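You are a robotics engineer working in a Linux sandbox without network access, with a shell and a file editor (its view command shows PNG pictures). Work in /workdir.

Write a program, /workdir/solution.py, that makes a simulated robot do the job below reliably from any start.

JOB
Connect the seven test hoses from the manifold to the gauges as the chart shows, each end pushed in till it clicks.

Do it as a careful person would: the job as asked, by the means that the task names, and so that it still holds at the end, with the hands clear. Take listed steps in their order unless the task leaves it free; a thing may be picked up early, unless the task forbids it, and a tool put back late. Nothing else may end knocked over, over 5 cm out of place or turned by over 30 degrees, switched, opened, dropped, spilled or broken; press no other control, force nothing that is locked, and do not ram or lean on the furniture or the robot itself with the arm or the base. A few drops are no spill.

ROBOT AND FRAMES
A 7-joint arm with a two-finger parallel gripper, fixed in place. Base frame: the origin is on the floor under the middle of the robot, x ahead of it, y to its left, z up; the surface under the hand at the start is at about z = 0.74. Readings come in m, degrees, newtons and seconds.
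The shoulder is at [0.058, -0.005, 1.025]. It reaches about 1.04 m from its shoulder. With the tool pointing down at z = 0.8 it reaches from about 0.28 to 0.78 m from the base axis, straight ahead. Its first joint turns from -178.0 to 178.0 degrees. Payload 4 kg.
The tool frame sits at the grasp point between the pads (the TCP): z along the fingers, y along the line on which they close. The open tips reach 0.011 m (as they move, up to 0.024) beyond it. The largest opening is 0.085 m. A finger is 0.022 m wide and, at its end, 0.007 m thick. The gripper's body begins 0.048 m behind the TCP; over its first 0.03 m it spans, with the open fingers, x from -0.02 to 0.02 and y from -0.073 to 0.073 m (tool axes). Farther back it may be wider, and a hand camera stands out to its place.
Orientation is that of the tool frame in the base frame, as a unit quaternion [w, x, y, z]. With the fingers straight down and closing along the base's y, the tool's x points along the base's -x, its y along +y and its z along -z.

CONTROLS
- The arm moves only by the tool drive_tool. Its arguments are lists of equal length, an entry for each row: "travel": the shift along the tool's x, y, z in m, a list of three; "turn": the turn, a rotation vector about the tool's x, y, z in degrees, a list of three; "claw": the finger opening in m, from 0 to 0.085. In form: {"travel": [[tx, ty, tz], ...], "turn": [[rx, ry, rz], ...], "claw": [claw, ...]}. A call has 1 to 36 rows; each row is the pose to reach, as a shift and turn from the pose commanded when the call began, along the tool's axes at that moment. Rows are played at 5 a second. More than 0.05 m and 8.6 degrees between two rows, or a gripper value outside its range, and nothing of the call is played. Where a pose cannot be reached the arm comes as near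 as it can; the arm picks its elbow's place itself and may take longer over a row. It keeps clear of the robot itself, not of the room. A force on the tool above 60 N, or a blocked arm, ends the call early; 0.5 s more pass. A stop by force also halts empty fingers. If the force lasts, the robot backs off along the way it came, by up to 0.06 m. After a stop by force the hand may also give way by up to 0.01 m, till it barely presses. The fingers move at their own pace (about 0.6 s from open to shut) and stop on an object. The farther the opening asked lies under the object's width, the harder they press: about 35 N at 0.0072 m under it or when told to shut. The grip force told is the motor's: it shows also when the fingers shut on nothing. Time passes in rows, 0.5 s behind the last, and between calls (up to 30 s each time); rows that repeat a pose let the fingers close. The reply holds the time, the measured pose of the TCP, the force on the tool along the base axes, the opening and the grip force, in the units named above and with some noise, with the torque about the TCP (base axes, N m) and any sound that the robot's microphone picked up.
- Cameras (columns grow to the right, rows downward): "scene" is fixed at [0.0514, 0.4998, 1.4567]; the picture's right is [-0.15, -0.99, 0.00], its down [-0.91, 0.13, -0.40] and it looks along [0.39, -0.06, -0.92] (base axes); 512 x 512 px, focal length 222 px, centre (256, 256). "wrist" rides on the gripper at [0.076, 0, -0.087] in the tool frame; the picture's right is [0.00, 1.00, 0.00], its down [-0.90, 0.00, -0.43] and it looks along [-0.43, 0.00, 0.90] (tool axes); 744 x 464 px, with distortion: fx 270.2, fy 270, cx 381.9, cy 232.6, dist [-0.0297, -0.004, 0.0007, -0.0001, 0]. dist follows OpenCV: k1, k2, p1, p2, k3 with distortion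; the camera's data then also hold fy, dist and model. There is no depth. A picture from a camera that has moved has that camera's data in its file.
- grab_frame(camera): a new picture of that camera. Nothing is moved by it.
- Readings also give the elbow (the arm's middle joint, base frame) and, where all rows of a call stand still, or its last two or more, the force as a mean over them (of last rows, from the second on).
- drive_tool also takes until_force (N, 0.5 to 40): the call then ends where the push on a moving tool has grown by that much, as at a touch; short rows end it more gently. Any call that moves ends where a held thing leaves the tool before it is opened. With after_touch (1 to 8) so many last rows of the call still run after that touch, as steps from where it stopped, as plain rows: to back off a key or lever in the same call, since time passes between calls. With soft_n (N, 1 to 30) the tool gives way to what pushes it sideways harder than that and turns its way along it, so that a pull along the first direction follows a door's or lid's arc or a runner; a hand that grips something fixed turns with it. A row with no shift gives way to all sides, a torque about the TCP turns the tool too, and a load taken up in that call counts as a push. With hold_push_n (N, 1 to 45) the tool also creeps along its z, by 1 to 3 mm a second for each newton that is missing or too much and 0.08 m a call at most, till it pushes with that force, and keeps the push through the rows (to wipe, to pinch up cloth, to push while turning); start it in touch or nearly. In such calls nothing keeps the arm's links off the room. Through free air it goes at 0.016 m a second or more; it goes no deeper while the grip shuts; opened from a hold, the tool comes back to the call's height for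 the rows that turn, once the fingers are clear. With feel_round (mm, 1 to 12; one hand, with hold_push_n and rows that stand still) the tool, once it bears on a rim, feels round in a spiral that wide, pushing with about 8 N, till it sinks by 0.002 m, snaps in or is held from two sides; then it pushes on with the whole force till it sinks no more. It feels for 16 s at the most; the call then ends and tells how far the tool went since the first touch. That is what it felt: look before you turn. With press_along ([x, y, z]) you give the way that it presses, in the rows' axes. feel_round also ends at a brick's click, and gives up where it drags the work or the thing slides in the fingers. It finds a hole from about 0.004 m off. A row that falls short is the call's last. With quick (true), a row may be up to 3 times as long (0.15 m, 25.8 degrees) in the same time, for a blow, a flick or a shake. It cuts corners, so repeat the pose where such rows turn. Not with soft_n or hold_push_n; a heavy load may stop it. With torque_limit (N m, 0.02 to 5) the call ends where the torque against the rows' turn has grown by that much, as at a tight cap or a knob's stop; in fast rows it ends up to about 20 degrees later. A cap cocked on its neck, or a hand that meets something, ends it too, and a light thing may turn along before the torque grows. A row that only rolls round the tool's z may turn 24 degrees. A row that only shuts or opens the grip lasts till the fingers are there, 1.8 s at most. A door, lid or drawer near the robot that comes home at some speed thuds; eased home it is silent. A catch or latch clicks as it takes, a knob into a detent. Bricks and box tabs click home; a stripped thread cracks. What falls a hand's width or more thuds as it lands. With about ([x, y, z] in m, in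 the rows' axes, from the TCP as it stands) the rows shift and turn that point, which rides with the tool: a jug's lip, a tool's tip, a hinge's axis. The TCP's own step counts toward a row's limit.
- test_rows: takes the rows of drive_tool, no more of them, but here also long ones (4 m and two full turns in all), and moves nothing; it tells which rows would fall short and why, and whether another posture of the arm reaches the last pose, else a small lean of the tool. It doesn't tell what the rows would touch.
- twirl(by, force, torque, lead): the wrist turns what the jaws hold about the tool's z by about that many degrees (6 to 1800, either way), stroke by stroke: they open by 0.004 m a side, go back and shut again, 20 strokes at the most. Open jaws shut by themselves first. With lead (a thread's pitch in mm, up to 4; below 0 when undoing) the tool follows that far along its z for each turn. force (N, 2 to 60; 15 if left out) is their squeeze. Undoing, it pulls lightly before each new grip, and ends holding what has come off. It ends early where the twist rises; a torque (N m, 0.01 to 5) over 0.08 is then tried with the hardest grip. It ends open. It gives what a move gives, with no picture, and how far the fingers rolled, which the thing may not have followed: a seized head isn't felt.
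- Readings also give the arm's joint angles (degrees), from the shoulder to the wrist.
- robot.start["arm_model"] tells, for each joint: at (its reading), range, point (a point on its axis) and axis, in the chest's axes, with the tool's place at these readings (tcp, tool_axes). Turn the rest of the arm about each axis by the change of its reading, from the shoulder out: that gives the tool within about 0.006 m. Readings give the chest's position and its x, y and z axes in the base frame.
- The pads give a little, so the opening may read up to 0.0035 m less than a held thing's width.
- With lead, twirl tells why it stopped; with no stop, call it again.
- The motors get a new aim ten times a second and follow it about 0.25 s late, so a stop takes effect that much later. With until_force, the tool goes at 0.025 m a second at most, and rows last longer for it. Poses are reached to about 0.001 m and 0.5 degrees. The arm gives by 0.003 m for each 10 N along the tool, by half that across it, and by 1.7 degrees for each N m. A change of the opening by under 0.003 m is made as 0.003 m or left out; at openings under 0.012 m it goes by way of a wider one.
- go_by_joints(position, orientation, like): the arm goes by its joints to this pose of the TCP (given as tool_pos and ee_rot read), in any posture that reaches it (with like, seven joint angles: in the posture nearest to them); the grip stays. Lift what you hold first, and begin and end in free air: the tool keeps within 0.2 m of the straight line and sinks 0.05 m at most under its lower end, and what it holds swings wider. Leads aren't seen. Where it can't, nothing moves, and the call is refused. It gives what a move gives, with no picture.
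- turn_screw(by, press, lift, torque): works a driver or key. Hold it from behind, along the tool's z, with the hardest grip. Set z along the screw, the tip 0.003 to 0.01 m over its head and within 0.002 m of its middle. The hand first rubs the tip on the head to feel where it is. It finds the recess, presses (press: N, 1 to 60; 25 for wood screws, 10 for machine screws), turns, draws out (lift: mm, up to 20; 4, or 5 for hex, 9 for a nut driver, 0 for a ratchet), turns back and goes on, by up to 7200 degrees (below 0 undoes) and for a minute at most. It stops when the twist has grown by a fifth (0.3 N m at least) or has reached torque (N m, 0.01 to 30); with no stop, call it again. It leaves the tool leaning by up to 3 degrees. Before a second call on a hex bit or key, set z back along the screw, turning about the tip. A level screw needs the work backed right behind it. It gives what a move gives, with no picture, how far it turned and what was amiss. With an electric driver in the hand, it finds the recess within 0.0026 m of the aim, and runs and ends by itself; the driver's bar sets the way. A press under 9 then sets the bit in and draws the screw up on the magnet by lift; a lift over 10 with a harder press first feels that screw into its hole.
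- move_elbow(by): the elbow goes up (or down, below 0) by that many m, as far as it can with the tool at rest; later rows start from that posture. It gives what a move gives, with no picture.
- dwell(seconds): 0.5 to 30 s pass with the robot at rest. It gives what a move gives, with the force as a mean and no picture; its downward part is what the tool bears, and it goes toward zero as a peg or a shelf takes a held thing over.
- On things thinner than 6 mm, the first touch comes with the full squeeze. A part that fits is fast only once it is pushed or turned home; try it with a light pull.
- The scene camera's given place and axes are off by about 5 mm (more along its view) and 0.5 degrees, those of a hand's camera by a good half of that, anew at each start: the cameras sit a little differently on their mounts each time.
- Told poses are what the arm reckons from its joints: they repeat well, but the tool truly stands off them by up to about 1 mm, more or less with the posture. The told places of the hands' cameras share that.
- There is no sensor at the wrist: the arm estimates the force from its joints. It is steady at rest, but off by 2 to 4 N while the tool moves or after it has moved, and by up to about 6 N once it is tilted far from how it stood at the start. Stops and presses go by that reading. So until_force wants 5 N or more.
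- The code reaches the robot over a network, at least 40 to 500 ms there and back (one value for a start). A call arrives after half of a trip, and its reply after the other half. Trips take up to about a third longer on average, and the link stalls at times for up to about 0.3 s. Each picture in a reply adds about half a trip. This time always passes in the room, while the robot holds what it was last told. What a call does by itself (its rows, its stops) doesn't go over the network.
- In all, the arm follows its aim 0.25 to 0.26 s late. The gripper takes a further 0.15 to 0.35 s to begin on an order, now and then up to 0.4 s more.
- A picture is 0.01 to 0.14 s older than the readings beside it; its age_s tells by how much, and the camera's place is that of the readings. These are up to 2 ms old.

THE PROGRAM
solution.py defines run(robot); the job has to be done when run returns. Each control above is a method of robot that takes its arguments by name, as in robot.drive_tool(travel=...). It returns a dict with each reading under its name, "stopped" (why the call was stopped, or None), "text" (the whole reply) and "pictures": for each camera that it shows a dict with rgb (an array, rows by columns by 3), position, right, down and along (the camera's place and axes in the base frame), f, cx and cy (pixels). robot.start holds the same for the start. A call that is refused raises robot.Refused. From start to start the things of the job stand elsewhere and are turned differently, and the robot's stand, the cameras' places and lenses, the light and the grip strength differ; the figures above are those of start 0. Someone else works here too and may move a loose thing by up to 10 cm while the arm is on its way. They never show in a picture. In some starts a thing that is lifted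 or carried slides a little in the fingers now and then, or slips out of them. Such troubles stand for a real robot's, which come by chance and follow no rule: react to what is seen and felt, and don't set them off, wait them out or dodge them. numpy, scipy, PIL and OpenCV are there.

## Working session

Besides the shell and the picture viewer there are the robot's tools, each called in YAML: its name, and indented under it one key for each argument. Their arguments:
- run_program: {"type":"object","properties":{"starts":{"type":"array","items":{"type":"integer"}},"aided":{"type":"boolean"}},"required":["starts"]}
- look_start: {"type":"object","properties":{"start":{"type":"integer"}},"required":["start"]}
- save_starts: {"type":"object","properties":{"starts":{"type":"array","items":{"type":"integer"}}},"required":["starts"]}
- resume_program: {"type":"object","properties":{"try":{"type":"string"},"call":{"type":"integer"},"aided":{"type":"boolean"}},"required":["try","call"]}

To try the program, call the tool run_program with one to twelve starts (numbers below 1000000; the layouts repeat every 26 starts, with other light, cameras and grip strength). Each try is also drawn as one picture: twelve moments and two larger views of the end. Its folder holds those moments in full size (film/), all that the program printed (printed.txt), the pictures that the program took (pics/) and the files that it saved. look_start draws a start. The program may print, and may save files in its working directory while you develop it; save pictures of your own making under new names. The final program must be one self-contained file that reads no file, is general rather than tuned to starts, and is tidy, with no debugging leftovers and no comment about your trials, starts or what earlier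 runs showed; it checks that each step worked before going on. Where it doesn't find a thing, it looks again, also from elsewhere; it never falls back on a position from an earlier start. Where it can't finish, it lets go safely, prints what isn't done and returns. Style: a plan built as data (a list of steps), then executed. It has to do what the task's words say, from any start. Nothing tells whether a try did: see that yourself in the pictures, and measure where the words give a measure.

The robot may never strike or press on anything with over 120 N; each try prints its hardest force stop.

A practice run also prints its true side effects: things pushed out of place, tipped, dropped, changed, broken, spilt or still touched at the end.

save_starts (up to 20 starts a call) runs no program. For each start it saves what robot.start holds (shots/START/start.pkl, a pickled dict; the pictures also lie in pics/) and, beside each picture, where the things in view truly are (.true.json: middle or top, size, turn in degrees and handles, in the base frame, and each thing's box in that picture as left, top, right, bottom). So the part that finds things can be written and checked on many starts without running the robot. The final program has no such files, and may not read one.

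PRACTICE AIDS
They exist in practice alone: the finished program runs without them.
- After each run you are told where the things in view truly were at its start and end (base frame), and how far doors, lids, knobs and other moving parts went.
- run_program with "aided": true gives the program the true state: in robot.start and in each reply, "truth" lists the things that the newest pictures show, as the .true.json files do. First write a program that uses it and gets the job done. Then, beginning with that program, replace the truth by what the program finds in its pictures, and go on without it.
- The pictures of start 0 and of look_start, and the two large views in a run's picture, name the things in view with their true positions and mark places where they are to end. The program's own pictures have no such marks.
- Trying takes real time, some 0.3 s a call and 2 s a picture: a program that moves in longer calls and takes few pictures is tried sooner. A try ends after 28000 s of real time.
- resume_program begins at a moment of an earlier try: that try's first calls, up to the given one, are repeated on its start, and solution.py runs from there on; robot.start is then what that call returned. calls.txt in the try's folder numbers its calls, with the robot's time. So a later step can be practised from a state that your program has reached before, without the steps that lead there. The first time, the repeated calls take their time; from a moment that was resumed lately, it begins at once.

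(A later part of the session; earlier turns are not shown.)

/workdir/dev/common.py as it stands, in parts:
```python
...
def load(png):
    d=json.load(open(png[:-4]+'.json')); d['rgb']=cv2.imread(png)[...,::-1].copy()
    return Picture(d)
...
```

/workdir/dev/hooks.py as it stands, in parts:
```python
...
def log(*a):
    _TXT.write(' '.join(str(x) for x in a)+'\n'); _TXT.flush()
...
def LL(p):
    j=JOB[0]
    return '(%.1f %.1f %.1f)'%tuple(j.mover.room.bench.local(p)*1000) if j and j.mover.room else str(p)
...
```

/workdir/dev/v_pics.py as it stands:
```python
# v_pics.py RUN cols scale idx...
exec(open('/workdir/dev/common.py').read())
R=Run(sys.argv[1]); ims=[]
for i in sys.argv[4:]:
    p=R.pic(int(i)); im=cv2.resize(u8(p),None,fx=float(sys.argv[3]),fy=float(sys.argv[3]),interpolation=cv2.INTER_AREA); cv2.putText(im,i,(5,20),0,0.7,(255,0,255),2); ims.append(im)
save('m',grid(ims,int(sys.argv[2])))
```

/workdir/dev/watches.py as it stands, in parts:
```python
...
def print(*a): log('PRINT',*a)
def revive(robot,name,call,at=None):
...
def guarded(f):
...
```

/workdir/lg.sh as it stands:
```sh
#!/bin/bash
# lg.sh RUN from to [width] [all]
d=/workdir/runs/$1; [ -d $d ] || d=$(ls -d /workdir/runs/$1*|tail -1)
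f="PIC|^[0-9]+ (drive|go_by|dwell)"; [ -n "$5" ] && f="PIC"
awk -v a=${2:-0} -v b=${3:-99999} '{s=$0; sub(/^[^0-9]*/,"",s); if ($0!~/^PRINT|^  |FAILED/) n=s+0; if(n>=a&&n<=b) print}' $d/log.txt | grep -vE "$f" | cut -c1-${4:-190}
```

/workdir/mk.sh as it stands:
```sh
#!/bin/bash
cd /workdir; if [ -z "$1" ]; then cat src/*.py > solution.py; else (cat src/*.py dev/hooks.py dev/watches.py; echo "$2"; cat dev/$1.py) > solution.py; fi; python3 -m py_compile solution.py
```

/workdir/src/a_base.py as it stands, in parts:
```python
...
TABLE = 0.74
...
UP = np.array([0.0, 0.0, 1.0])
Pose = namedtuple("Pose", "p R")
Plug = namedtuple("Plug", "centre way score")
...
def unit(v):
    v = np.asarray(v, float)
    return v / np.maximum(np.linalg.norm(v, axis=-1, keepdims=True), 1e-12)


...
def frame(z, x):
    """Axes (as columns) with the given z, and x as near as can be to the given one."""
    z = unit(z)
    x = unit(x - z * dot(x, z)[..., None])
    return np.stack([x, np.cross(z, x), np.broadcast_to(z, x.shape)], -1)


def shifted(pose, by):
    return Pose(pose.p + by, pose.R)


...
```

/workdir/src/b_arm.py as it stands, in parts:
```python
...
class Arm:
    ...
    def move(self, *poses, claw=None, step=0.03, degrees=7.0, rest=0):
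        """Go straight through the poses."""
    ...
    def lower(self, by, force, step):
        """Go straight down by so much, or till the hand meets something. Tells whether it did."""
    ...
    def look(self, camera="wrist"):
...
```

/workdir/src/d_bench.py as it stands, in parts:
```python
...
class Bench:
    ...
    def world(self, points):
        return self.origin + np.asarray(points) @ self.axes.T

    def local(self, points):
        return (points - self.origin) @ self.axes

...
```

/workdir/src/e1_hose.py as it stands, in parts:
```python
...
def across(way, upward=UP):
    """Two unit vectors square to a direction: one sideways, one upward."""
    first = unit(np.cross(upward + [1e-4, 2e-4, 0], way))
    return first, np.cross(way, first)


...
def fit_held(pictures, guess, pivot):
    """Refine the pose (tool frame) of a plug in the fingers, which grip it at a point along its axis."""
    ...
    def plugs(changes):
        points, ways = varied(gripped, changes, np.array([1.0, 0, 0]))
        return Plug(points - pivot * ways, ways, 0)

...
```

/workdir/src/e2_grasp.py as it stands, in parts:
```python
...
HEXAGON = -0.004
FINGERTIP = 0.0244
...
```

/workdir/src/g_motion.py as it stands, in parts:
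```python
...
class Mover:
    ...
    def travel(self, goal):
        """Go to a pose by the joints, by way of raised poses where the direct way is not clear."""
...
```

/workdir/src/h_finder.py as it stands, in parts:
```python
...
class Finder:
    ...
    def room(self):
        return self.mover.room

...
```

```bash
cd /workdir; ./lg.sh 027_start0 30 200 170 all | head -150
```

```text
30 go_by 79.5 0 q [44, 36, 0, 82, 9, 51, -2] (194.7 50.0 171.5) F [-0.8, -0.4, 1.0] o 0.0301 0.1   
32 go_by 81.9 0 q [31, 47, 0, 62, -1, 60, 12] (291.4 116.3 160.9) F [0.0, -0.5, -0.3] o 0.0301 0.0   
< 33 survey 31.5s 
     blue r2.92 (-222.6 -125.3 7.0) az3 el0 s0.73 | (-224.8 -85.5 7.0) az3 el-0 s0.69
     green r3.09 (-240.3 104.3 6.9) az23 el-3 s0.83 | (-252.5 143.4 7.0) az22 el1 s0.74
     orange r3.18 (-213.7 -12.6 6.6) az-29 el0 s0.80 | (-192.4 22.2 6.3) az-28 el3 s0.87
     red r3.16 (164.9 -89.6 7.6) az-178 el3 s0.81 | (163.8 -49.6 8.1) az-178 el1 s0.82
     yellow r2.98 (216.3 194.0 9.3) az-170 el0 s0.81 | (223.2 155.1 8.9) az-170 el-2 s0.78
     white r3.14 (250.4 -76.2 7.2) az-162 el-3 s0.80 | (262.3 -109.9 7.0) az-164 el-2 s0.77
     black r2.57 (186.1 26.4 7.3) az171 el2 s0.74 | (191.7 65.9 7.8) az171 el1 s0.61
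< 33 connections 0.0s {'red': ['white']} white black yellow orange red green blue
===== 33 t=82 clear the way for the white hose
===== 33 t=82 plug the white hose into E
34 go_by 104.5 0 q [11, 26, -1, 114, -10, 34, 126] (343.2 -159.8 109.1) F [-0.3, -1.3, 1.0] o 0.0301 0.1   
36 go_by 108.0 0 q [23, 46, 0, 71, 0, 70, 105] (345.4 -24.3 119.3) F [-1.6, 0.0, 1.8] o 0.0301 0.1   
< 37 locate 2.4s white 2 pics r2.91 (250.3 -76.3 8.3) az-162 el-1 s0.80 | (262.3 -110.4 8.1) az-163 el2 s0.76 T(262.4 -110.7 7.0) tilt 90 T(250.3 -76.1 8.0) tilt 88
< 37 plugging_grasp 0.1s cost 1.3 (262.3 -110.4 8.1) az-163 el2 s0.76 tilt 50 roll 0 depth 5.8 claw 23 flip 1
38 go_by 114.2 0 q [7, 62, -2, 68, -26, 93, 151] (278.0 -105.7 86.3) F [0.3, 0.3, 1.4] o 0.0301 0.0   
40 drive 116.1 2 q [7, 64, -2, 70, -25, 87, 152] (278.3 -105.3 45.0) F [-2.1, -0.3, 0.8] o 0.0227 0.1   
41 drive 118.1 6 q [7, 66, -3, 69, -25, 86, 153] (277.9 -105.7 24.8) F [-1.1, -0.8, 2.0] o 0.0227 0.1   
42 drive 119.7 2 q [7, 66, -3, 69, -25, 86, 153] (277.9 -105.6 25.1) F [-0.92, -0.75, 2.1] o 0.0173 34.6   
43 drive 121.0 2 q [7, 62, -2, 70, -25, 89, 152] (277.6 -106.0 65.0) F [0.5, 1.7, 0.1] o 0.0173 35.0   
< 43 pick 0.3s o 0.0173 [-2.9  0.1 23.5] pitch 40.0 yaw 0.3 0.77
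> 43 carry (262 -111 202) (262 -80 35)h (235 -10 25)h (235 -10 -20)h (121 -4 205)
44 go_by 123.8 0 q [26, 44, 0, 63, -5, 101, 120] (266.3 -98.6 223.2) F [-0.6, -1.6, 1.4] o 0.0173 34.8   
45 go_by 126.6 0 q [53, 35, 0, 56, 19, 109, 85] (182.3 -73.5 348.6) F [-2.2, -1.4, 0.3] o 0.0173 34.3   
46 go_by 128.8 0 q [60, 40, 0, 51, 30, 101, 60] (162.7 11.8 331.1) F [-1.9, -1.0, 1.1] o 0.0173 34.7   
47 dwell 132.1 0 q [60, 40, 0, 51, 30, 101, 60] (162.9 11.6 331.3) F [-2.4, -0.68, 1.27] o 0.0173 34.8   
48 go_by 133.3 0 q [59, 44, -1, 54, 30, 100, 63] (161.6 4.8 286.6) F [-0.9, -2.2, -0.3] o 0.0173 35.0   
49 go_by 134.8 0 q [68, 48, 0, 60, 33, 94, 52] (103.7 -1.1 220.6) F [-0.3, -2.4, 0.4] o 0.0173 34.3   
50 go_by 136.5 0 q [74, 59, -1, 54, 30, 93, 44] (27.6 2.5 132.7) F [-1.6, -1.7, 0.5] o 0.0173 35.1   
< 50 bring 0.3s lean 170 land (235 -10 9)
51 drive 137.9 3 q [74, 62, -1, 55, 30, 90, 42] (28.2 2.9 94.9) F [-1.8, 0.0, 0.2] o 0.0173 35.1   
< 52 fit_held 0.2s [-3.2  0.3 24.5] pitch 39.1 yaw -0.2 0.81 from [-2.9  0.1 23.5] pitch 40.0 yaw 0.3 0.77 T(45.3 0.2 78.0) tilt 1 M(45.5 -0.1 78.7)
53 drive 139.8 2 q [73, 62, -1, 56, 30, 88, 41] (27.9 2.8 88.6) F [-3.0, -2.7, 0.7] o 0.0173 34.8   
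< 54 fit_held 0.2s [-3.6  0.2 25.3] pitch 41.5 yaw 0.3 0.81 from [-3.2  0.3 24.5] pitch 39.1 yaw -0.2 0.81 T(45.3 0.2 72.0) tilt 2 M(45.8 -0.4 71.2)
55 drive 141.7 2 q [74, 63, -1, 54, 31, 90, 42] (26.7 3.6 86.9) F [-0.3, -2.8, -0.3] o 0.0173 35.5   
56 drive 142.9 2 q [74, 63, -1, 54, 31, 90, 42] (26.6 3.5 87.0) F [-0.3, -2.92, -0.32] o 0.0173 34.8   
57 drive 145.2 8 q [74, 64, -1, 54, 31, 90, 42] (26.6 3.4 81.4) F [-2.8, -2.0, 2.0] o 0.0173 35.2 stopped in row 7: the force on the tool changed by as much as was asked;
58 drive 147.0 5 q [74, 64, -1, 54, 31, 90, 41] (26.4 3.5 80.1) F [-3.4, -2.3, 5.6] o 0.0173 34.7   
< 58 enter 0.6s depth 3.6 T(43.8 0.2 64.0) tilt 2
59 drive 148.4 3 q [74, 64, -1, 54, 31, 90, 41] (26.5 3.4 80.4) F [-2.05, -2.04, 1.77] o 0.0173 34.7   
60 drive 150.0 4 q [74, 64, -1, 54, 31, 90, 41] (26.4 3.4 79.7) F [-1.36, -2.51, 7.05] o 0.0173 34.4   
61 drive 151.4 3 q [74, 64, 0, 54, 31, 90, 41] (26.1 3.3 77.1) F [0.84, -2.52, 8.09] o 0.0173 34.8   
62 drive 152.8 3 q [74, 65, 0, 54, 31, 90, 41] (26.0 3.4 76.6) F [-0.39, -3.59, 11.15] o 0.0173 34.9   
63 drive 153.8 1 q [74, 64, -1, 54, 31, 89, 41] (26.4 3.4 76.0) F [-0.4, -1.3, 0.0] o 0.0173 35.4   
< 63 push 0.0s False depth 7.7 T(43.8 0.2 61.0) tilt 3
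64 drive 155.4 2 q [74, 64, -1, 55, 31, 89, 41] (26.6 3.5 76.4) F [-1.22, -1.93, 0.18] o 0.0218 0.0   
65 drive 156.8 3 q [73, 60, -1, 58, 31, 88, 42] (39.0 1.5 97.6) F [-1.2, -1.8, 1.1] o 0.0218 0.0   
66 drive 158.7 2 q [73, 60, -1, 58, 31, 88, 42] (38.5 1.3 97.9) F [-2.24, -1.45, 0.1] o 0.009 34.9   
67 drive 160.1 3 q [73, 60, -1, 58, 31, 88, 42] (38.5 1.3 97.9) F [-2.24, -1.44, 0.06] o 0.009 35.0   
68 drive 161.7 4 q [73, 61, -1, 57, 31, 89, 42] (38.3 1.7 97.9) F [-5.08, -3.2, 7.16] o 0.009 35.2   
69 drive 163.3 4 q [73, 61, -1, 58, 31, 89, 42] (38.2 1.5 97.5) F [-3.26, -3.76, 12.78] o 0.009 34.6   
70 drive 164.9 4 q [73, 61, -1, 57, 31, 89, 41] (37.3 1.7 96.7) F [-4.3, -4.72, 18.58] o 0.0093 35.0   
71 drive 166.5 4 q [73, 61, -1, 58, 31, 88, 41] (37.2 1.5 95.1) F [-3.29, -3.83, 20.33] o 0.0093 34.5   
72 drive 167.9 3 q [73, 61, -1, 57, 31, 88, 41] (37.2 1.7 94.7) F [-4.62, -4.54, 22.68] o 0.0093 35.2   
73 drive 169.3 3 q [73, 61, -1, 58, 31, 88, 41] (37.2 1.5 94.7) F [-4.6, -4.09, 24.88] o 0.0093 34.6   
74 drive 170.7 3 q [73, 61, -1, 58, 31, 88, 41] (37.0 1.3 94.6) F [-3.45, -4.2, 26.2] o 0.0093 34.7   
75 drive 172.1 3 q [73, 61, -1, 58, 31, 88, 41] (37.4 1.3 94.5) F [-5.01, -2.88, 25.08] o 0.0093 34.6   
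76 drive 173.5 3 q [73, 61, -1, 58, 31, 88, 41] (37.7 1.2 94.5) F [-6.75, -2.04, 25.84] o 0.009 34.4   
77 drive 174.9 3 q [73, 61, -1, 58, 31, 87, 41] (37.8 1.2 94.4) F [-6.62, -1.5, 24.27] o 0.009 35.2   
!78 drive 176.3 3 q [73, 61, -1, 59, 31, 87, 41] (40.9 0.7 89.5) F [-6.79, -0.88, 22.51] o 0.009 34.9  ['heard: snap'] 
79 drive 177.5 2 q [73, 61, -1, 58, 31, 88, 41] (40.8 1.0 89.4) F [-2.2, -4.2, 2.3] o 0.009 34.7   
< 79 push 0.1s True depth 15.3 T(45.3 0.2 55.0) tilt 1
80 drive 179.1 2 q [73, 61, -1, 58, 31, 87, 41] (38.6 1.9 89.4) F [-1.61, -2.63, 1.67] o 0.0224 0.0   
81 drive 180.6 3 q [76, 63, -1, 45, 30, 99, 44] (-11.2 9.2 139.7) F [-1.8, -1.1, -0.5] o 0.0224 0.1   
82 drive 181.9 1 q [76, 63, -1, 45, 30, 99, 44] (-11.0 9.3 139.7) F [-1.85, -1.11, -0.31] o 0.0304 0.1   
===== 82 t=182 plug the white hose into INLET
83 go_by 185.7 0 q [33, 6, 1, 104, -12, 53, 12] (192.6 -103.5 296.6) F [-1.7, 0.8, -0.4] o 0.0304 0.0   
84 go_by 187.9 0 q [30, 17, -1, 119, -20, 29, 22] (192.8 -103.1 166.1) F [-0.2, -1.1, 1.4] o 0.0304 0.1   
86 go_by 192.1 0 q [37, 41, 0, 67, -6, 81, 1] (186.2 -11.2 191.7) F [-0.2, -0.2, -0.2] o 0.0304 0.0   
< 87 free_ends 1.2s 0.75 sn0.49 (-111.9 129.2 12.9) az-167 el1 s0.46 || 1.10 sn0.57 (192.6 48.1 8.5) az-14 el-6 s0.78 || 0.84 sn0.56 (-212.1 116.1 13.4) az-177 el-17 s0.5
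< 87 locate 1.7s white 2 pics r1.92 (192.6 48.1 8.5) az-14 el-6 s0.78 T(45.3 0.2 55.0) tilt 0 T(193.0 47.7 8.0) tilt 87
< 87 plugging_grasp 0.0s cost inf (192.6 48.1 8.5) az-14 el-6 s0.78 tilt 50 roll 0 depth 4.0 claw 28 flip 1
< 87 moving_grasp 1.2s cost 1.5 (101.7 96.1 58.6) az-174 el-67 s0.00 tilt 0 roll 0 depth 12.0 claw 28 flip -1
88 go_by 196.7 0 q [37, 39, 0, 61, -6, 90, 0] (186.3 -11.4 251.9) F [-2.1, -0.8, -0.4] o 0.0304 0.1   
89 go_by 204.0 0 q [75, 75, 2, 42, 56, 98, -124] (91.0 95.0 124.4) F [-1.5, -2.4, 0.9] o 0.0304 0.0   
91 drive 206.2 2 q [75, 78, 2, 41, 55, 96, -126] (90.4 95.8 84.8) F [-2.5, -0.6, 0.8] o 0.0272 0.3   
92 drive 208.2 6 q [75, 81, 2, 40, 55, 95, -127] (90.6 95.7 62.5) F [-2.5, -1.8, 1.9] o 0.0272 0.2   
93 drive 209.8 2 q [75, 81, 2, 39, 55, 95, -127] (90.6 95.9 62.5) F [-1.58, -2.92, 2.84] o 0.0 25.1   
< 93 pick SETBACK the fingers did not get hold of the white hose
PRINT plug the white hose into INLET: the fingers did not get hold of the white hose
94 drive 211.4 2 q [75, 81, 2, 39, 55, 95, -127] (90.5 96.0 62.5) F [-1.44, -2.81, 2.66] o 0.0301 0.0   
95 drive 212.8 3 q [75, 74, 1, 43, 56, 97, -124] (91.0 95.5 130.3) F [-0.7, -2.0, 2.2] o 0.0301 0.0   
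< 95 recover 0.0s 
96 go_by 214.5 0 q [77, 59, 2, 51, 56, 101, -119] (93.7 65.3 261.4) F [-1.4, -1.3, 1.2] o 0.0301 0.0   
97 go_by 224.7 0 q [27, 22, -2, 121, -50, 28, 63] (152.8 -77.4 153.0) F [0.6, 0.6, -0.1] o 0.0301 0.0   
99 go_by 229.1 0 q [46, 44, 0, 59, -3, 85, 11] (121.2 21.9 203.8) F [-1.9, -0.2, -0.8] o 0.0301 0.1   
< 100 free_ends 1.2s 0.93 sn0.63 (148.0 34.0 9.5) az-10 el-3 s0.51 || 0.83 sn0.45 (63.0 36.5 11.1) az-175 el-6 s0.55 || 0.87 sn0.45 (33.6 82.3 10.0) az130 el-7 s0.54
< 100 locate 1.7s white 2 pics r1.76 (148.0 34.0 9.5) az-10 el-3 s0.51 T(45.3 0.2 55.0) tilt 0 T(194.4 44.8 8.0) tilt 90
< 100 plugging_grasp 0.0s cost inf (148.0 34.0 9.5) az-10 el-3 s0.51 tilt 50 roll 0 depth 4.0 claw 28 flip 1
< 100 moving_grasp 0.4s cost 3.0 (76.0 82.5 52.7) az119 el-49 s0.00 tilt 40 roll 0 depth 12.0 claw 28 flip 1
101 go_by 233.2 0 q [53, 57, 0, 46, 3, 84, 19] (75.1 83.0 132.2) F [-2.1, -1.6, 0.6] o 0.0301 0.0   
103 drive 234.8 2 q [53, 59, -1, 50, 3, 78, 19] (76.3 84.1 92.2) F [-2.4, -0.6, 0.0] o 0.0269 0.1   
104 drive 236.8 6 q [53, 60, -1, 51, 4, 75, 19] (76.3 83.3 69.6) F [-0.9, -0.9, -0.7] o 0.0269 0.1   
105 drive 238.6 2 q [53, 60, -1, 51, 3, 75, 19] (76.1 83.3 70.0) F [-1.44, -1.01, -0.64] o 0.0032 35.6   
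106 drive 239.8 2 q [52, 58, -1, 48, 4, 80, 19] (76.1 84.3 110.5) F [-2.0, 0.4, -0.9] o 0.0032 34.9   
< 106 pick 0.0s o 0.0032 [ 1.8 -0.5 16.8] pitch 49.8 yaw 0.4 0.00
> 106 carry (76 84 134) (250 84 35)h (235 -10 25)h (235 -10 -20)h (78 -2 121)
107 go_by 243.3 0 q [70, 57, 1, 54, 32, 85, -25] (66.1 62.0 143.7) F [-1.1, -2.4, 0.1] o 0.0032 34.8   
108 go_by 245.2 0 q [58, 46, 0, 67, 16, 73, -28] (102.0 29.7 150.2) F [-2.1, -2.1, -0.3] o 0.0032 34.8   
109 go_by 247.7 0 q [67, 49, 0, 68, 29, 82, 0] (101.0 -6.8 152.6) F [0.1, -0.4, -1.6] o 0.0032 35.5   
110 dwell 251.0 0 q [67, 49, 0, 68, 29, 82, 0] (101.1 -6.7 152.8) F [0.05, -0.87, -1.44] o 0.0032 34.7   
111 go_by 252.3 0 q [65, 49, 0, 69, 25, 80, -5] (110.0 -7.6 143.4) F [-0.9, 0.0, 1.7] o 0.0032 34.5   
112 go_by 255.0 0 q [71, 40, 1, 91, 42, 49, -37] (66.4 31.3 134.7) F [-1.0, -2.6, -0.1] o 0.0032 34.7   
113 drive 256.6 2 q [71, 40, 1, 91, 42, 49, -37] (66.5 31.4 134.7) F [-1.12, -2.49, -0.54] o 0.0304 0.4   
114 drive 258.0 3 q [69, 35, 0, 87, 39, 56, -30] (66.6 31.2 195.5) F [-1.8, -0.6, -1.2] o 0.0304 0.1   
115 go_by 262.1 0 q [22, 13, -3, 110, -17, 48, 27] (219.7 -119.2 224.9) F [-1.7, -3.1, 0.9] o 0.0304 0.0   
116 go_by 263.7 0 q [22, 19, -2, 116, -22, 37, 34] (219.5 -118.6 164.0) F [-0.2, -0.1, -1.0] o 0.0304 0.2   
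118 go_by 267.4 0 q [35, 42, 0, 67, -7, 81, 9] (193.9 -8.6 187.7) F [-1.3, -0.2, -0.7] o 0.0304 0.0   
< 119 free_ends 1.1s 0.66 sn0.48 (217.4 103.7 290.9) az71 el52 s0.37 || 1.18 sn0.60 (217.8 50.1 8.8) az3 el-5 s0.83 || 0.82 sn0.57 (167.4 54.2 10.9) az12 el-18 s0.49
< 119 locate 1.6s white 2 pics r2.04 (217.8 50.1 8.8) az3 el-5 s0.83 T(45.3 0.2 55.0) tilt 1 T(218.5 50.5 9.0) tilt 87
< 119 plugging_grasp 0.1s cost 6.9 (217.8 50.1 8.8) az3 el-5 s0.83 tilt 50 roll 0 depth 5.8 claw 28 flip 1
< 119 moving_grasp 0.1s cost 2.5 (217.8 50.1 8.8) az3 el-5 s0.83 tilt -40 roll 0 depth 6.0 claw 28 flip 1
120 go_by 273.6 0 q [16, 53, 0, 55, -37, 97, -54] (232.6 21.8 216.4) F [-0.1, 0.5, 0.4] o 0.0301 0.0   
121 go_by 275.2 0 q [17, 67, 0, 50, -37, 89, -49] (236.7 51.0 86.1) F [0.0, -0.6, -1.1] o 0.0304 0.1   
123 drive 277.2 2 q [16, 72, -1, 47, -38, 90, -47] (238.2 51.7 46.4) F [-0.3, -0.9, 0.4] o 0.0272 0.1   
124 drive 279.2 6 q [16, 74, -1, 47, -38, 89, -47] (238.3 51.8 26.6) F [-0.5, 0.2, -0.7] o 0.0272 0.2   
125 drive 281.0 2 q [16, 74, -1, 47, -38, 88, -47] (238.3 51.6 26.2) F [0.02, -0.23, 0.4] o 0.0157 34.7   
126 drive 282.2 2 q [16, 70, -1, 48, -38, 91, -49] (238.0 50.9 65.8) F [-1.2, 1.3, -1.2] o 0.0157 34.8   
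< 126 pick 0.3s o 0.0157 [-0.9  0.6 26.9] pitch 129.7 yaw 0.0 0.77
< 126 resting_place 0.2s (-160.0 -100.0 11.5) az180 el-0 s0.77 end (-80.0 -100.0 7.5)
> 126 carry (183 49 160) (114 0 260) (-37 -100 260) (-119 -100 160)
127 go_by 287.0 0 q [38, 54, -2, 45, -3, 98, 17] (183.6 27.1 185.4) F [-1.4, -1.1, -0.4] o 0.0154 34.5   
128 go_by 289.1 0 q [57, 38, -1, 58, 14, 90, 40] (104.9 13.8 285.9) F [-1.8, -0.4, 1.2] o 0.0154 34.8   
129 go_by 291.1 0 q [78, 37, -10, 65, 25, 98, 51] (-51.2 -100.4 283.9) F [-1.8, -3.1, -0.1] o 0.0154 34.8   
130 go_by 292.8 0 q [82, 54, -23, 57, 37, 101, 40] (-134.3 -101.6 181.7) F [-2.4, -1.3, 0.7] o 0.0154 34.9   
131 go_by 294.6 0 q [87, 71, -29, 44, 46, 105, 25] (-178.0 -100.8 71.2) F [-2.3, -1.3, 0.8] o 0.0154 35.1   
132 drive 297.2 9 q [87, 75, -28, 45, 47, 101, 24] (-177.5 -100.5 28.8) F [-1.8, -2.1, 1.6] o 0.0154 34.7   
133 drive 299.0 2 q [87, 75, -28, 45, 47, 101, 24] (-177.4 -100.4 28.9) F [-1.78, -1.99, 0.58] o 0.0294 0.1   
134 drive 300.2 2 q [87, 70, -28, 44, 46, 105, 26] (-178.2 -100.5 88.1) F [-3.0, -1.6, 0.3] o 0.0294 0.0   
135 go_by 304.8 0 q [80, 47, -8, 60, 14, 88, -44] (-149.0 -91.4 185.7) F [-2.0, -1.3, -0.8] o 0.0294 0.1   
137 go_by 310.1 0 q [71, 21, -29, 134, 88, 36, -111] (-64.5 -178.6 145.5) F [-0.9, -0.3, 1.6] o 0.0294 0.1   
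< 138 free_ends 1.0s 0.30 sn0.48 (-177.8 -9.3 257.3) az178 el31 s0.00 || 0.94 sn0.53 (-130.9 -68.4 13.7) az-146 el-18 s0.66 || 0.82 sn0.56 (212.4 3.8 7.1) az9 el5 s0.51
< 138 locate 3.0s white 2 pics r1.72 (-130.9 -68.4 13.7) az-146 el-18 s0.66 T(45.3 0.2 55.0) tilt 1 T(-130.8 -68.4 12.0) tilt 69
< 138 plugging_grasp 0.1s cost 0.1 (-130.9 -68.4 13.7) az-146 el-18 s0.66 tilt 50 roll 0 depth 5.8 claw 28 flip 1
139 go_by 326.4 0 q [56, 50, -4, 77, -29, 66, 124] (-122.7 -63.0 96.3) F [-1.1, 0.1, 0.3] o 0.0294 0.1   
141 drive 328.3 2 q [58, 53, -2, 79, -30, 61, 126] (-124.0 -63.0 55.1) F [0.2, -0.2, 0.1] o 0.0301 0.1   
142 drive 330.3 6 q [58, 55, -2, 79, -30, 59, 126] (-124.2 -62.9 35.7) F [-1.9, 0.1, 1.5] o 0.0294 0.0   
143 drive 332.1 2 q [58, 55, -2, 79, -30, 59, 126] (-124.2 -62.9 35.7) F [-1.93, 0.15, 1.71] o 0.0173 34.8   
144 drive 333.3 2 q [58, 51, -3, 79, -29, 62, 124] (-123.8 -63.5 76.4) F [-0.4, -0.4, -1.8] o 0.0173 35.2   
< 144 pick 0.3s o 0.0173 [-3.8 -0.3 24.3] pitch 39.8 yaw -0.1 0.63
> 144 carry (-96 -80 160) (-25 -69 260) (45 -20 295) (104 85 275) (135 130 200)
145 go_by 335.5 0 q [69, 40, 1, 71, -9, 78, 105] (-97.8 -77.4 184.6) F [-1.6, 0.0, 0.7] o 0.0173 34.9   
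146 go_by 338.1 0 q [66, 31, 1, 67, -2, 87, 75] (-29.2 -66.2 283.8) F [-1.3, -1.7, -0.7] o 0.0173 34.8   
147 go_by 340.3 0 q [69, 35, 0, 59, 21, 91, 55] (29.0 -2.6 316.2) F [-3.0, -1.1, -1.5] o 0.0173 34.9   
148 go_by 342.9 0 q [75, 47, 0, 62, 53, 85, 33] (81.3 87.1 286.3) F [-2.7, -1.9, -0.8] o 0.0173 34.4   
149 go_by 344.5 0 q [68, 57, 0, 47, 45, 87, 43] (115.7 121.5 214.2) F [-3.9, -1.0, 1.5] o 0.0173 34.4   
150 go_by 346.7 0 q [64, 68, -1, 34, 38, 92, 66] (116.3 130.4 133.0) F [-2.4, -2.1, -0.1] o 0.0173 34.5   
< 150 bring 0.2s lean 180
```

```bash
cd /workdir; cat > dev/t_stats.py <<'EOF'
import sys,pickle,glob,re
for name in sys.argv[1:]:
  for d in sorted(glob.glob(f'/workdir/runs/{name}*')):
    L=pickle.load(open(d+'/log.pkl','rb')); T={e['call']:e['time'] for e in L if e['kind']=='move'}
    def t(c):
        while c not in T and c>0: c-=1
        return T.get(c,0)
    print(d.split('/')[-1])
    st={}; line=''
    for e in L:
        if e['kind']=='state':
            st[e['at']]=e['call']
            if e['at']=='step':
                if line: print('  ',line)
                line='%4d %-26s'%(e['call'],e['args'][0].replace('plug the ','').replace(' hose into','').replace('clear the way for the','clear')) if 'plug' in e['args'][0] else ''
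            if e['at']=='recover': line+=' RECOVER'
        elif e['kind'] in ('locate','pick','bring','enter','seat','square') and e['kind'] in st:
            line+=' %s %d/%.0fs'%(e['kind'][:3],e['call']-st[e['kind']],t(e['call'])-t(st[e['kind']]))
    print('  ',line)
EOF
python3 dev/t_stats.py 027 | cut -c1-230
```

```text
027_start0
     33 white E                    loc 4/26s pic 6/13s bri 7/16s ent 8/10s sea 21/30s
     82 white INLET                loc 5/10s RECOVER loc 5/16s pic 6/11s loc 5/9s pic 7/15s loc 4/10s pic 6/23s bri 6/13s ent 8/11s sea 25/37s
    186 black G                    loc 6/10s pic 6/14s bri 7/18s ent 25/34s sea 14/21s
    247 black RETURN               loc 4/10s pic 6/18s bri 6/16s ent 25/36s sea 18/27s
    309 yellow C                   loc 6/11s pic 6/16s loc 4/10s pic 6/15s bri 12/28s ent 8/11s sea 14/21s
    379 yellow TOOL                loc 4/10s pic 7/20s RECOVER loc 4/8s RECOVER loc 6/16s RECOVER loc 10/22s pic 6/22s loc 4/14s RECOVER loc 10/25s pic 6/14s loc 4/8s pic 6/13s bri 6/19s ent 31/44s sea 15/23s
    549 orange F                   loc 4/14s pic 6/12s RECOVER loc 4/9s pic 6/19s loc 4/6s pic 6/16s bri 7/21s ent 58/82s sea 15/23s
    679 orange PILOT               loc 8/22s pic 6/25s bri 6/18s ent 7/9s sea 16/24s
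    725 red A                      loc 6/12s pic 6/13s bri 10/23s ent 61/89s RECOVER loc 4/12s RECOVER loc 5/9s pic 6/20s loc 4/11s pic 7/16s bri 8/21s ent 18/25s sea 14/21s
027_start12
     33 yellow C                   loc 4/30s RECOVER loc 4/7s pic 6/12s loc 4/7s pic 6/18s bri 7/17s ent 8/11s sea 16/25s
    111 yellow TOOL                loc 5/12s pic 7/25s bri 6/13s RECOVER loc 4/14s pic 6/23s bri 6/16s ent 8/11s sea 17/26s
    291 black G                    loc 5/9s pic 6/11s loc 12/26s pic 6/13s loc 4/7s pic 6/19s bri 11/24s ent 7/9s sea 15/23s
    392 black RETURN               loc 4/12s pic 6/21s loc 4/14s pic 6/17s bri 6/12s ent 41/63s sea 17/26s
    487 white E                    loc 5/15s pic 6/14s bri 7/16s ent 7/9s sea 17/25s
    532 white INLET                loc 4/12s pic 7/20s loc 4/14s pic 7/17s loc 4/8s RECOVER loc 6/20s pic 7/18s loc 21/48s pic 7/31s bri 6/15s ent 63/88s RECOVER loc 7/15s pic 7/18s loc 5/13s pic 6/19s bri 6/13s ent 7/9s sea 15/23
027_start14
     33 white E                    loc 4/26s pic 6/11s bri 7/14s ent 8/9s sea 18/22s
     79 white INLET                loc 5/9s pic 6/18s bri 6/16s ent 8/9s sea 25/32s
    132 black G                    loc 6/9s pic 6/11s bri 10/21s ent 7/7s sea 38/46s
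    202 black RETURN               loc 5/7s pic 6/17s bri 6/12s ent 7/8s RECOVER loc 24/48s pic 8/21s loc 4/13s pic 7/15s bri 6/12s RECOVER loc 18/42s pic 6/14s loc 16/33s pic 6/24s loc 17/48s pic 6/16s RECOVER loc 4/10s pic 6/14s
    742 yellow C                   loc 4/10s pic 6/13s loc 4/6s pic 6/15s bri 12/26s ent 8/9s sea 13/16s
    809 yellow TOOL                loc 5/11s pic 7/21s bri 6/14s ent 7/7s sea 17/21s
    854 orange F                   loc 4/11s RECOVER loc 4/8s pic 6/15s bri 7/15s ent 7/9s RECOVER loc 4/8s pic 6/16s bri 7/22s ent 8/9s sea 16/20s
027_start2
     33 white E                    loc 4/26s pic 6/14s bri 7/18s ent 12/18s sea 13/21s
     78 white INLET                loc 17/48s pic 6/21s loc 4/12s pic 6/22s bri 6/18s ent 8/12s sea 13/21s
    149 black G                    loc 6/12s pic 6/15s bri 9/24s ent 7/11s sea 13/21s
    193 black RETURN               loc 5/15s pic 6/27s bri 6/16s ent 7/10s sea 15/25s
    235 yellow C                   loc 5/11s pic 6/16s bri 9/21s ent 8/12s sea 13/21s
    279 yellow TOOL                loc 8/24s pic 7/23s bri 6/15s ent 7/10s sea 27/43s
    337 orange F                   loc 4/11s pic 6/14s loc 4/7s pic 6/21s bri 8/23s ent 27/45s RECOVER loc 4/11s pic 6/20s bri 7/22s RECOVER loc 4/10s pic 6/23s bri 9/21s ent 64/98s sea 13/21s
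    650 orange PILOT               loc 5/12s pic 6/18s loc 4/15s pic 6/20s bri 6/19s ent 7/11s RECOVER loc 5/13s pic 7/18s loc 4/14s pic 6/17s loc 4/14s RECOVER loc 4/19s pic 6/18s loc 4/14s RECOVER loc 4/18s RECOVER loc 4/10s pic
027_start20
     33 white E                    loc 4/20s pic 6/13s bri 7/16s ent 7/8s sea 13/16s
     73 white INLET                loc 5/10s pic 6/19s bri 6/17s ent 11/13s sea 46/57s
    150 black G                    loc 6/9s pic 6/12s bri 10/23s ent 8/9s sea 19/23s
    202 black RETURN               loc 9/18s pic 6/21s loc 4/12s pic 6/16s bri 6/15s ent 27/34s sea 15/19s
    286 yellow C                   loc 6/10s pic 6/12s bri 9/18s ent 8/9s sea 12/15s
    330 yellow TOOL                loc 9/28s pic 6/22s bri 6/15s ent 14/16s sea 16/20s
    384 orange F                   loc 4/12s pic 6/12s bri 9/19s ent 81/95s RECOVER loc 4/7s pic 6/18s bri 9/18s RECOVER loc 4/9s pic 7/12s bri 8/17s RECOVER loc 4/7s pic 6/20s bri 10/20s RECOVER loc 4/8s pic 6/12s bri 8/17s ent 5
    918 orange PILOT               loc 4/9s pic 6/14s bri 8/17s ent 7/8s sea 14/18s
```

```bash
cd /workdir; cat > dev/x6.py <<'EOF'
def run(robot):
    def go():
        j,s=revive(robot,'027_start0',87,'plugging_grasp')
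        a,h,b=j.arm,j.hand,j.room.bench
        def gp(plug,tilt,d,sf):
            t=np.radians(tilt); side,n=across(plug.way)
            R=frame(np.sin(t)*plug.way-np.cos(t)*n,np.cos(t)*plug.way+np.sin(t)*n)
            corner=plug.centre+sf*plug.way-d*n
            return Pose(corner-R@[-0.011,0,FINGERTIP],R)
        def truth():
            T=[t for t in a.robot.truth if t['name']=='white hose plug']
            t=min(T,key=lambda t:np.linalg.norm(t['centre']-a.pose.p))
            return np.array(t['centre']),t['tilt']
        def show(tag,pic=False):
            if pic: p=a.look()
            c,tl=truth(); P=a.pose; ht=np.degrees(np.arccos(-P.R[2,2]))
            corner=P.p+P.R@[-0.011,0,FINGERTIP]
            log('SHOW',tag,'hand tilt %.1f'%ht,'corner',LL(corner),'plug',LL(c),'tilt',tl,'in tool',(P.R.T@(c-P.p)*1000).round(1),'pitch %.1f'%(tl-ht),'o',a.opening,'g',a.reply['grip_force'],'F',a.force)
            if pic:
                pt=np.radians(tl-ht); g=Plug(P.R.T@(c-P.p),np.array([np.sin(pt),0,np.cos(pt)]),1)
                h.held=g; fit_held([p],g,HEXAGON)
        def mv(*p,**k):
            try: a.move(*p,**k)
            except Setback as e: log('SETBACK',e,a.reply['stopped'])
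        def pivot(flat,t0,d,sf,light):
            xf=d/np.sin(np.radians(max(t0,12))); F=sf+xf*np.cos(np.radians(t0))
            if light: mv(claw=a.opening-light,rest=1); show('light')
            for t in np.linspace(t0,56,4)[1:]:
                dd=min(max(xf*np.sin(np.radians(t)),d)+0.0003,0.0068)
                mv(gp(flat,t,dd,F-xf*np.cos(np.radians(t))),degrees=4,rest=1); show('pivot')
            mv(claw=0,rest=1); show('shut',True)
            mv(shifted(a.aim,0.02*UP),rest=1); show('lifted',True)
        plug=j.room.hoses['white'].plugs[0]
        pose=gp(plug,20,0.0035,-0.005)
        j.mover.travel(shifted(pose,0.06*UP)); a.look()
        mv(shifted(pose,0.02*UP),claw=0.028); a.lower(0.02,8,0.004); show('down',True)
        mv(claw=0,rest=1); show('picked'); mv(shifted(a.aim,0.05*UP)); show('up',True)
        held=h.held
        flat=Plug(b.world([0.23,-0.085,0.0075]),b.ex,1)
        c,tl=truth()
        pose=gp(flat,20,0.0035,-0.005)
        mv(shifted(pose,0.05*UP)); a.look(); mv(shifted(pose,0.004*UP)); a.lower(0.0045,6,0.001); show('laid',True)
        pivot(flat,20,0.0035,-0.005,0.002)
        for t0,d,sf,light in ((20,0.0035,-0.005,0),(0,0.0025,-0.004,0.002),(35,0.0045,-0.004,0.001),(20,0.0035,-0.005,0.001)):
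            mv(shifted(a.aim,-0.02*UP)); mv(claw=0.022,rest=2); show('cage',True)
            c,tl=truth(); w=flat.way
            mv(gp(flat,t0,d,sf),degrees=6,rest=1); show('cage back',True)
            c,tl=truth(); e=np.radians(tl-90)
            now=Plug(c,np.cos(e)*w+np.sin(e)*UP,1)
            mv(gp(now,t0,d,sf),rest=1); mv(claw=0,rest=1); show('regrip t0=%d light %g'%(t0,light))
            if a.opening<0.01: break
            mv(shifted(a.aim,0.01*UP)); mv(shifted(gp(flat,t0,d,sf),0.004*UP)); a.lower(0.0045,6,0.001); show('laid')
            pivot(flat,t0,d,sf,light)
    guarded(go)
EOF
./mk.sh x6 ""
```

```text
(no output)
```

resume_program:
  try: "027_start0"
  call: 87
  aided: true

```text
start 0: the program ran to its end; ended at 215 s after 14 calls; force stops 0; side effects: th red hose is still touched; picture: runs/028_start0/film.png
truly, at the start (base frame, m): red test hose middle [0.469, 0.242, 0.743]; red hose plug middle [0.378, 0.301, 0.747], turned 126.0 degrees; red hose plug middle [0.406, 0.33, 0.747], turned 141.0 degrees; blue test hose middle [0.013, 0.634, 0.743]; blue hose plug middle [0.079, 0.549, 0.747], turned 139.0 degrees; blue hose plug middle [0.106, 0.58, 0.747], turned 147.0 degrees; yellow test hose middle [0.691, 0.388, 0.743]; yellow hose plug middle [0.593, 0.433, 0.747], turned 148.0 degrees; yellow hose plug middle [0.616, 0.466, 0.747], turned 145.0 degrees; green test hose middle [0.14, 0.784, 0.744]; green hose plug middle [0.229, 0.724, 0.748], turned -22.0 degrees; green hose plug middle [0.248, 0.761, 0.747], turned 175.0 degrees; white test hose middle [0.533, 0.184, 0.745]; white hose plug middle [0.432, 0.217, 0.747], turned 90.0 degrees; white hose plug middle [0.448, 0.25, 0.748], turned -27.0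 degrees; orange test hose middle [0.155, 0.73, 0.745]
truly, at the end (base frame, m): red test hose middle [0.469, 0.242, 0.743]; red hose plug middle [0.379, 0.301, 0.748], turned 137.0 degrees; red hose plug middle [0.406, 0.33, 0.747], turned 128.0 degrees; blue test hose middle [0.013, 0.634, 0.743]; blue hose plug middle [0.079, 0.549, 0.747], turned 139.0 degrees; blue hose plug middle [0.106, 0.58, 0.747], turned 147.0 degrees; yellow test hose middle [0.691, 0.388, 0.743]; yellow hose plug middle [0.593, 0.433, 0.747], turned 148.0 degrees; yellow hose plug middle [0.616, 0.466, 0.747], turned 145.0 degrees; green test hose middle [0.14, 0.784, 0.744]; green hose plug middle [0.229, 0.724, 0.748], turned -22.0 degrees; green hose plug middle [0.248, 0.761, 0.747], turned 175.0 degrees; white test hose middle [0.44, 0.464, 0.813]; white hose plug middle [0.357, 0.449, 0.795], turned -51.0 degrees; white hose plug middle [0.498, 0.376, 0.748], turned 31.0 degrees; orange test hose middle [0.155, 0.73, 0.745]
EXC Refused: -0.002 is not a number from 0 to 0.085
seated 1 t 213.3 calls 101
```

```bash
cd /workdir; ./lg.sh 028_start0 0 999 220 all; python3 dev/v_pics.py 028_start0 2 1 $(grep PIC runs/028_start0/log.txt | cut -d' ' -f1 | head -4)
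```

```text
88 go_by 199.4 0 q [48, 50, 1, 70, 13, 64, -113] (192.2 48.6 91.5) F [-1.0, -2.5, 1.1] o 0.0304 0.1   
90 drive 201.6 2 q [49, 53, 2, 72, 13, 59, -114] (192.3 48.0 52.1) F [-0.7, -0.4, 1.7] o 0.0272 0.0   
91 drive 203.8 6 q [49, 54, 2, 72, 13, 57, -114] (192.4 49.2 40.4) F [-0.7, -1.6, 1.7] o 0.0272 0.0 stopped in row 6: the force on the tool changed by as much as was asked; the commanded pose now lies on the row's line, 
SHOW down hand tilt 13.7 corner (187.7 50.4 14.1) plug (193.0 47.7 8.0) tilt 87 in tool [-6.7  1.4 31.7] pitch 73.3 o 0.0272 g 0.0 F [-0.7 -1.6  1.7]
< 92 fit_held 0.2s [-7.1  1.2 31.8] pitch 73.6 yaw -0.1 0.68 from [-6.7  1.4 31.7] pitch 73.3 yaw 0.0 1.00  M(192.5 47.5 7.9)
93 drive 206.2 2 q [49, 54, 2, 72, 13, 58, -114] (191.2 48.5 40.5) F [-1.45, -1.91, 2.71] o 0.0 25.3   
SHOW picked hand tilt 14.0 corner (186.6 49.7 14.2) plug (195.9 49.1 7.0) tilt 90 in tool [-3.8 -1.7 33.6] pitch 76.0 o 0.0 g 25.3 F [-1.45 -1.91  2.71]
94 drive 207.4 2 q [49, 50, 2, 70, 12, 63, -112] (191.7 47.3 89.4) F [-0.5, -1.6, 0.5] o 0.0 25.7   
SHOW up hand tilt 14.0 corner (187.1 48.4 63.1) plug (196.6 48.4 8.0) tilt 86 in tool [-15.4  -2.4  80. ] pitch 72.0 o 0.0 g 25.7 F [-0.5 -1.6  0.5]
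< 95 fit_held 0.2s [-16.   -0.5  80.2] pitch 68.4 yaw -3.4 0.59 from [-15.4  -2.4  80. ] pitch 72.0 yaw 0.0 1.00  M(195.4 46.8 7.9)
96 drive 209.9 5 q [53, 36, 6, 106, 24, 40, -112] (226.9 -85.2 80.5) F [0.1, -1.5, 0.5] o 0.0 26.5   
98 drive 211.5 2 q [53, 42, 7, 107, 27, 35, -116] (226.4 -84.8 33.7) F [-1.3, -1.8, 1.2] o 0.0 25.9   
99 drive 213.3 5 q [54, 42, 7, 107, 27, 34, -116] (226.4 -85.0 30.6) F [-1.5, -2.1, 3.0] o 0.0 25.4   
SHOW laid hand tilt 20.1 corner (224.5 -85.0 3.9) plug (196.6 48.4 8.0) tilt 86 in tool [ -35.8 -133.4   10.9] pitch 65.9 o 0.0 g 25.4 F [-1.5 -2.1  3. ]
< 100 fit_held 0.3s [-35.8  -0.   10.9] pitch 65.9 yaw -0.0 0.36 from [ -35.8 -133.4   10.9] pitch 65.9 yaw 0.0 1.00  M(196.4 -85.2 8.2)
101 drive_tool REFUSED -0.002 is not a number from 0 to 0.085
Traceback (most recent call last):
  File "solution.py", line 1777, in guarded
    try: f()
         ~^^
  File "solution.py", line 1830, in go
    pivot(flat,20,0.0035,-0.005,0.002)
    ~~~~~^^^^^^^^^^^^^^^^^^^^^^^^^^^^^
  File "solution.py", line 1814, in pivot
    if light: mv(claw=a.opening-light,rest=1); show('light')
              ~~^^^^^^^^^^^^^^^^^^^^^^^^^^^^^
  File "solution.py", line 1810, in mv
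    try: a.move(*p,**k)
         ~~~~~~^^^^^^^^
  File "solution.py", line 247, in move
    self._note(self.robot.drive_tool(**self._rows(part)))
               ~~~~~~~~~~~~~~~~~~~~~^^^^^^^^^^^^^^^^^^^^
  File "solution.py", line 1674, in g
    try: r=f(**k)
           ~^^^^^
Refused: -0.002 is not a number from 0 to 0.085
```

View /workdir/v/m.png

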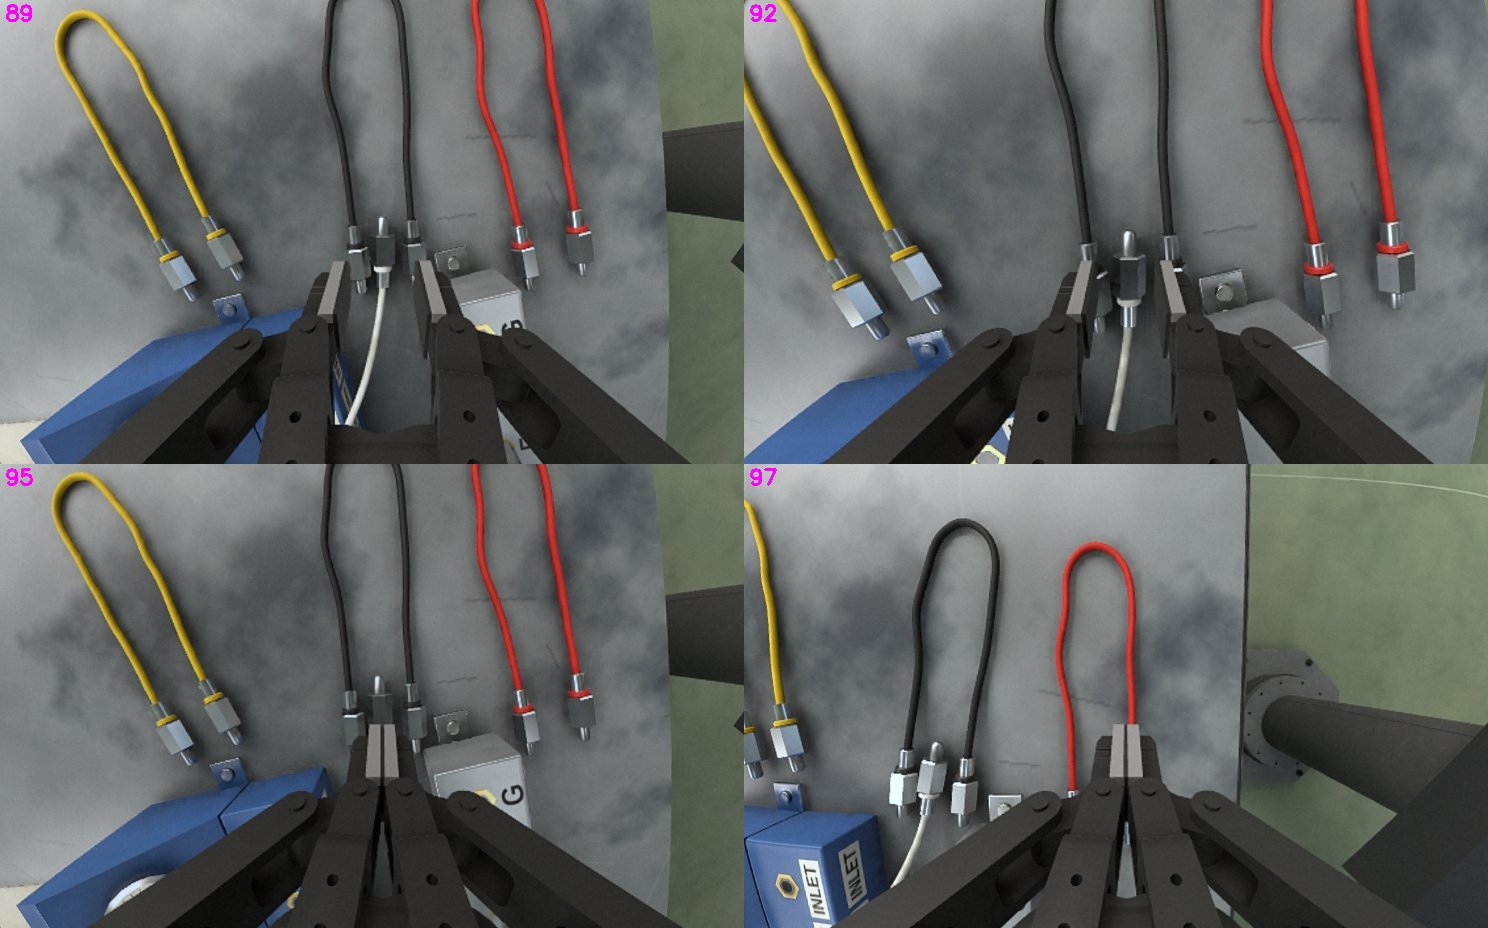

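```bash
cd /workdir; python3 - <<'EOF'
s=open('dev/x6.py').read()
s=s.replace("'white hose plug'","'red hose plug'")
a=s.index("        plug=j.room.hoses['white']"); b=s.index("        pivot(flat,20,0.0035,-0.005,0.002)")
s=s[:a]+"""        plug=min(j.room.hoses['red'].plugs,key=lambda p:b.local(p.centre)[1]); h.colour='red'
        flat=Plug(plug.centre*[1,1,0]+(TABLE+0.0075)*UP,unit(plug.way*[1,1,0]),1)
        pose=gp(flat,20,0.0035,-0.005)
        j.mover.travel(shifted(pose,0.06*UP)); a.look()
        mv(shifted(pose,0.02*UP),claw=0.026); a.lower(0.02,8,0.004); show('down',True)
        mv(claw=0,rest=1); show('picked'); mv(shifted(a.aim,0.05*UP)); show('up',True)
        mv(shifted(pose,0.004*UP)); a.lower(0.0045,6,0.001); show('laid',True)
"""+s[b:]
open('dev/x6.py','w').write(s)
EOF
./mk.sh x6 ""
```

```text
(no output)
```

resume_program:
  try: "027_start0"
  call: 87
  aided: true

```text
start 0: the program ran to its end; ended at 321 s after 91 calls; force stops 0; side effects: th red hose a is still touched; picture: runs/029_start0/film.png
truly, at the start (base frame, m): red test hose middle [0.469, 0.242, 0.743]; red hose plug middle [0.378, 0.301, 0.747], turned 126.0 degrees; red hose plug middle [0.406, 0.33, 0.747], turned 141.0 degrees; blue test hose middle [0.013, 0.634, 0.743]; blue hose plug middle [0.079, 0.549, 0.747], turned 139.0 degrees; blue hose plug middle [0.106, 0.58, 0.747], turned 147.0 degrees; yellow test hose middle [0.691, 0.388, 0.743]; yellow hose plug middle [0.593, 0.433, 0.747], turned 148.0 degrees; yellow hose plug middle [0.616, 0.466, 0.747], turned 145.0 degrees; green test hose middle [0.14, 0.784, 0.744]; green hose plug middle [0.229, 0.724, 0.748], turned -22.0 degrees; green hose plug middle [0.248, 0.761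, 0.747], turned 175.0 degrees; white test hose middle [0.533, 0.184, 0.745]; white hose plug middle [0.432, 0.217, 0.747], turned 90.0 degrees; white hose plug middle [0.448, 0.25, 0.748], turned -27.0 degrees; orange test hose middle [0.155, 0.73, 0.745]
truly, at the end (base frame, m): red test hose middle [0.467, 0.242, 0.749]; red hose plug middle [0.377, 0.301, 0.768], turned 136.0 degrees; red hose plug middle [0.406, 0.33, 0.747], turned -154.0 degrees; blue test hose middle [0.013, 0.634, 0.743]; blue hose plug middle [0.079, 0.549, 0.747], turned 139.0 degrees; blue hose plug middle [0.106, 0.58, 0.747], turned 147.0 degrees; yellow test hose middle [0.691, 0.388, 0.743]; yellow hose plug middle [0.593, 0.433, 0.747], turned 148.0 degrees; yellow hose plug middle [0.616, 0.466, 0.747], turned 145.0 degrees; green test hose middle [0.14, 0.784, 0.744]; green hose plug middle [0.229, 0.724, 0.748], turned -22.0 degrees; green hose plug middle [0.248, 0.761, 0.747], turned 175.0 degrees; white test hose middle [0.441, 0.464, 0.816]; white hose plug middle [0.357, 0.449, 0.795], turned -51.0 degrees; white hose plug middle [0.495, 0.378, 0.748], turned 30.0 degrees; orange test hose middle [0.155, 0.73, 0.745]
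seated 1 t 320.7 calls 178
```

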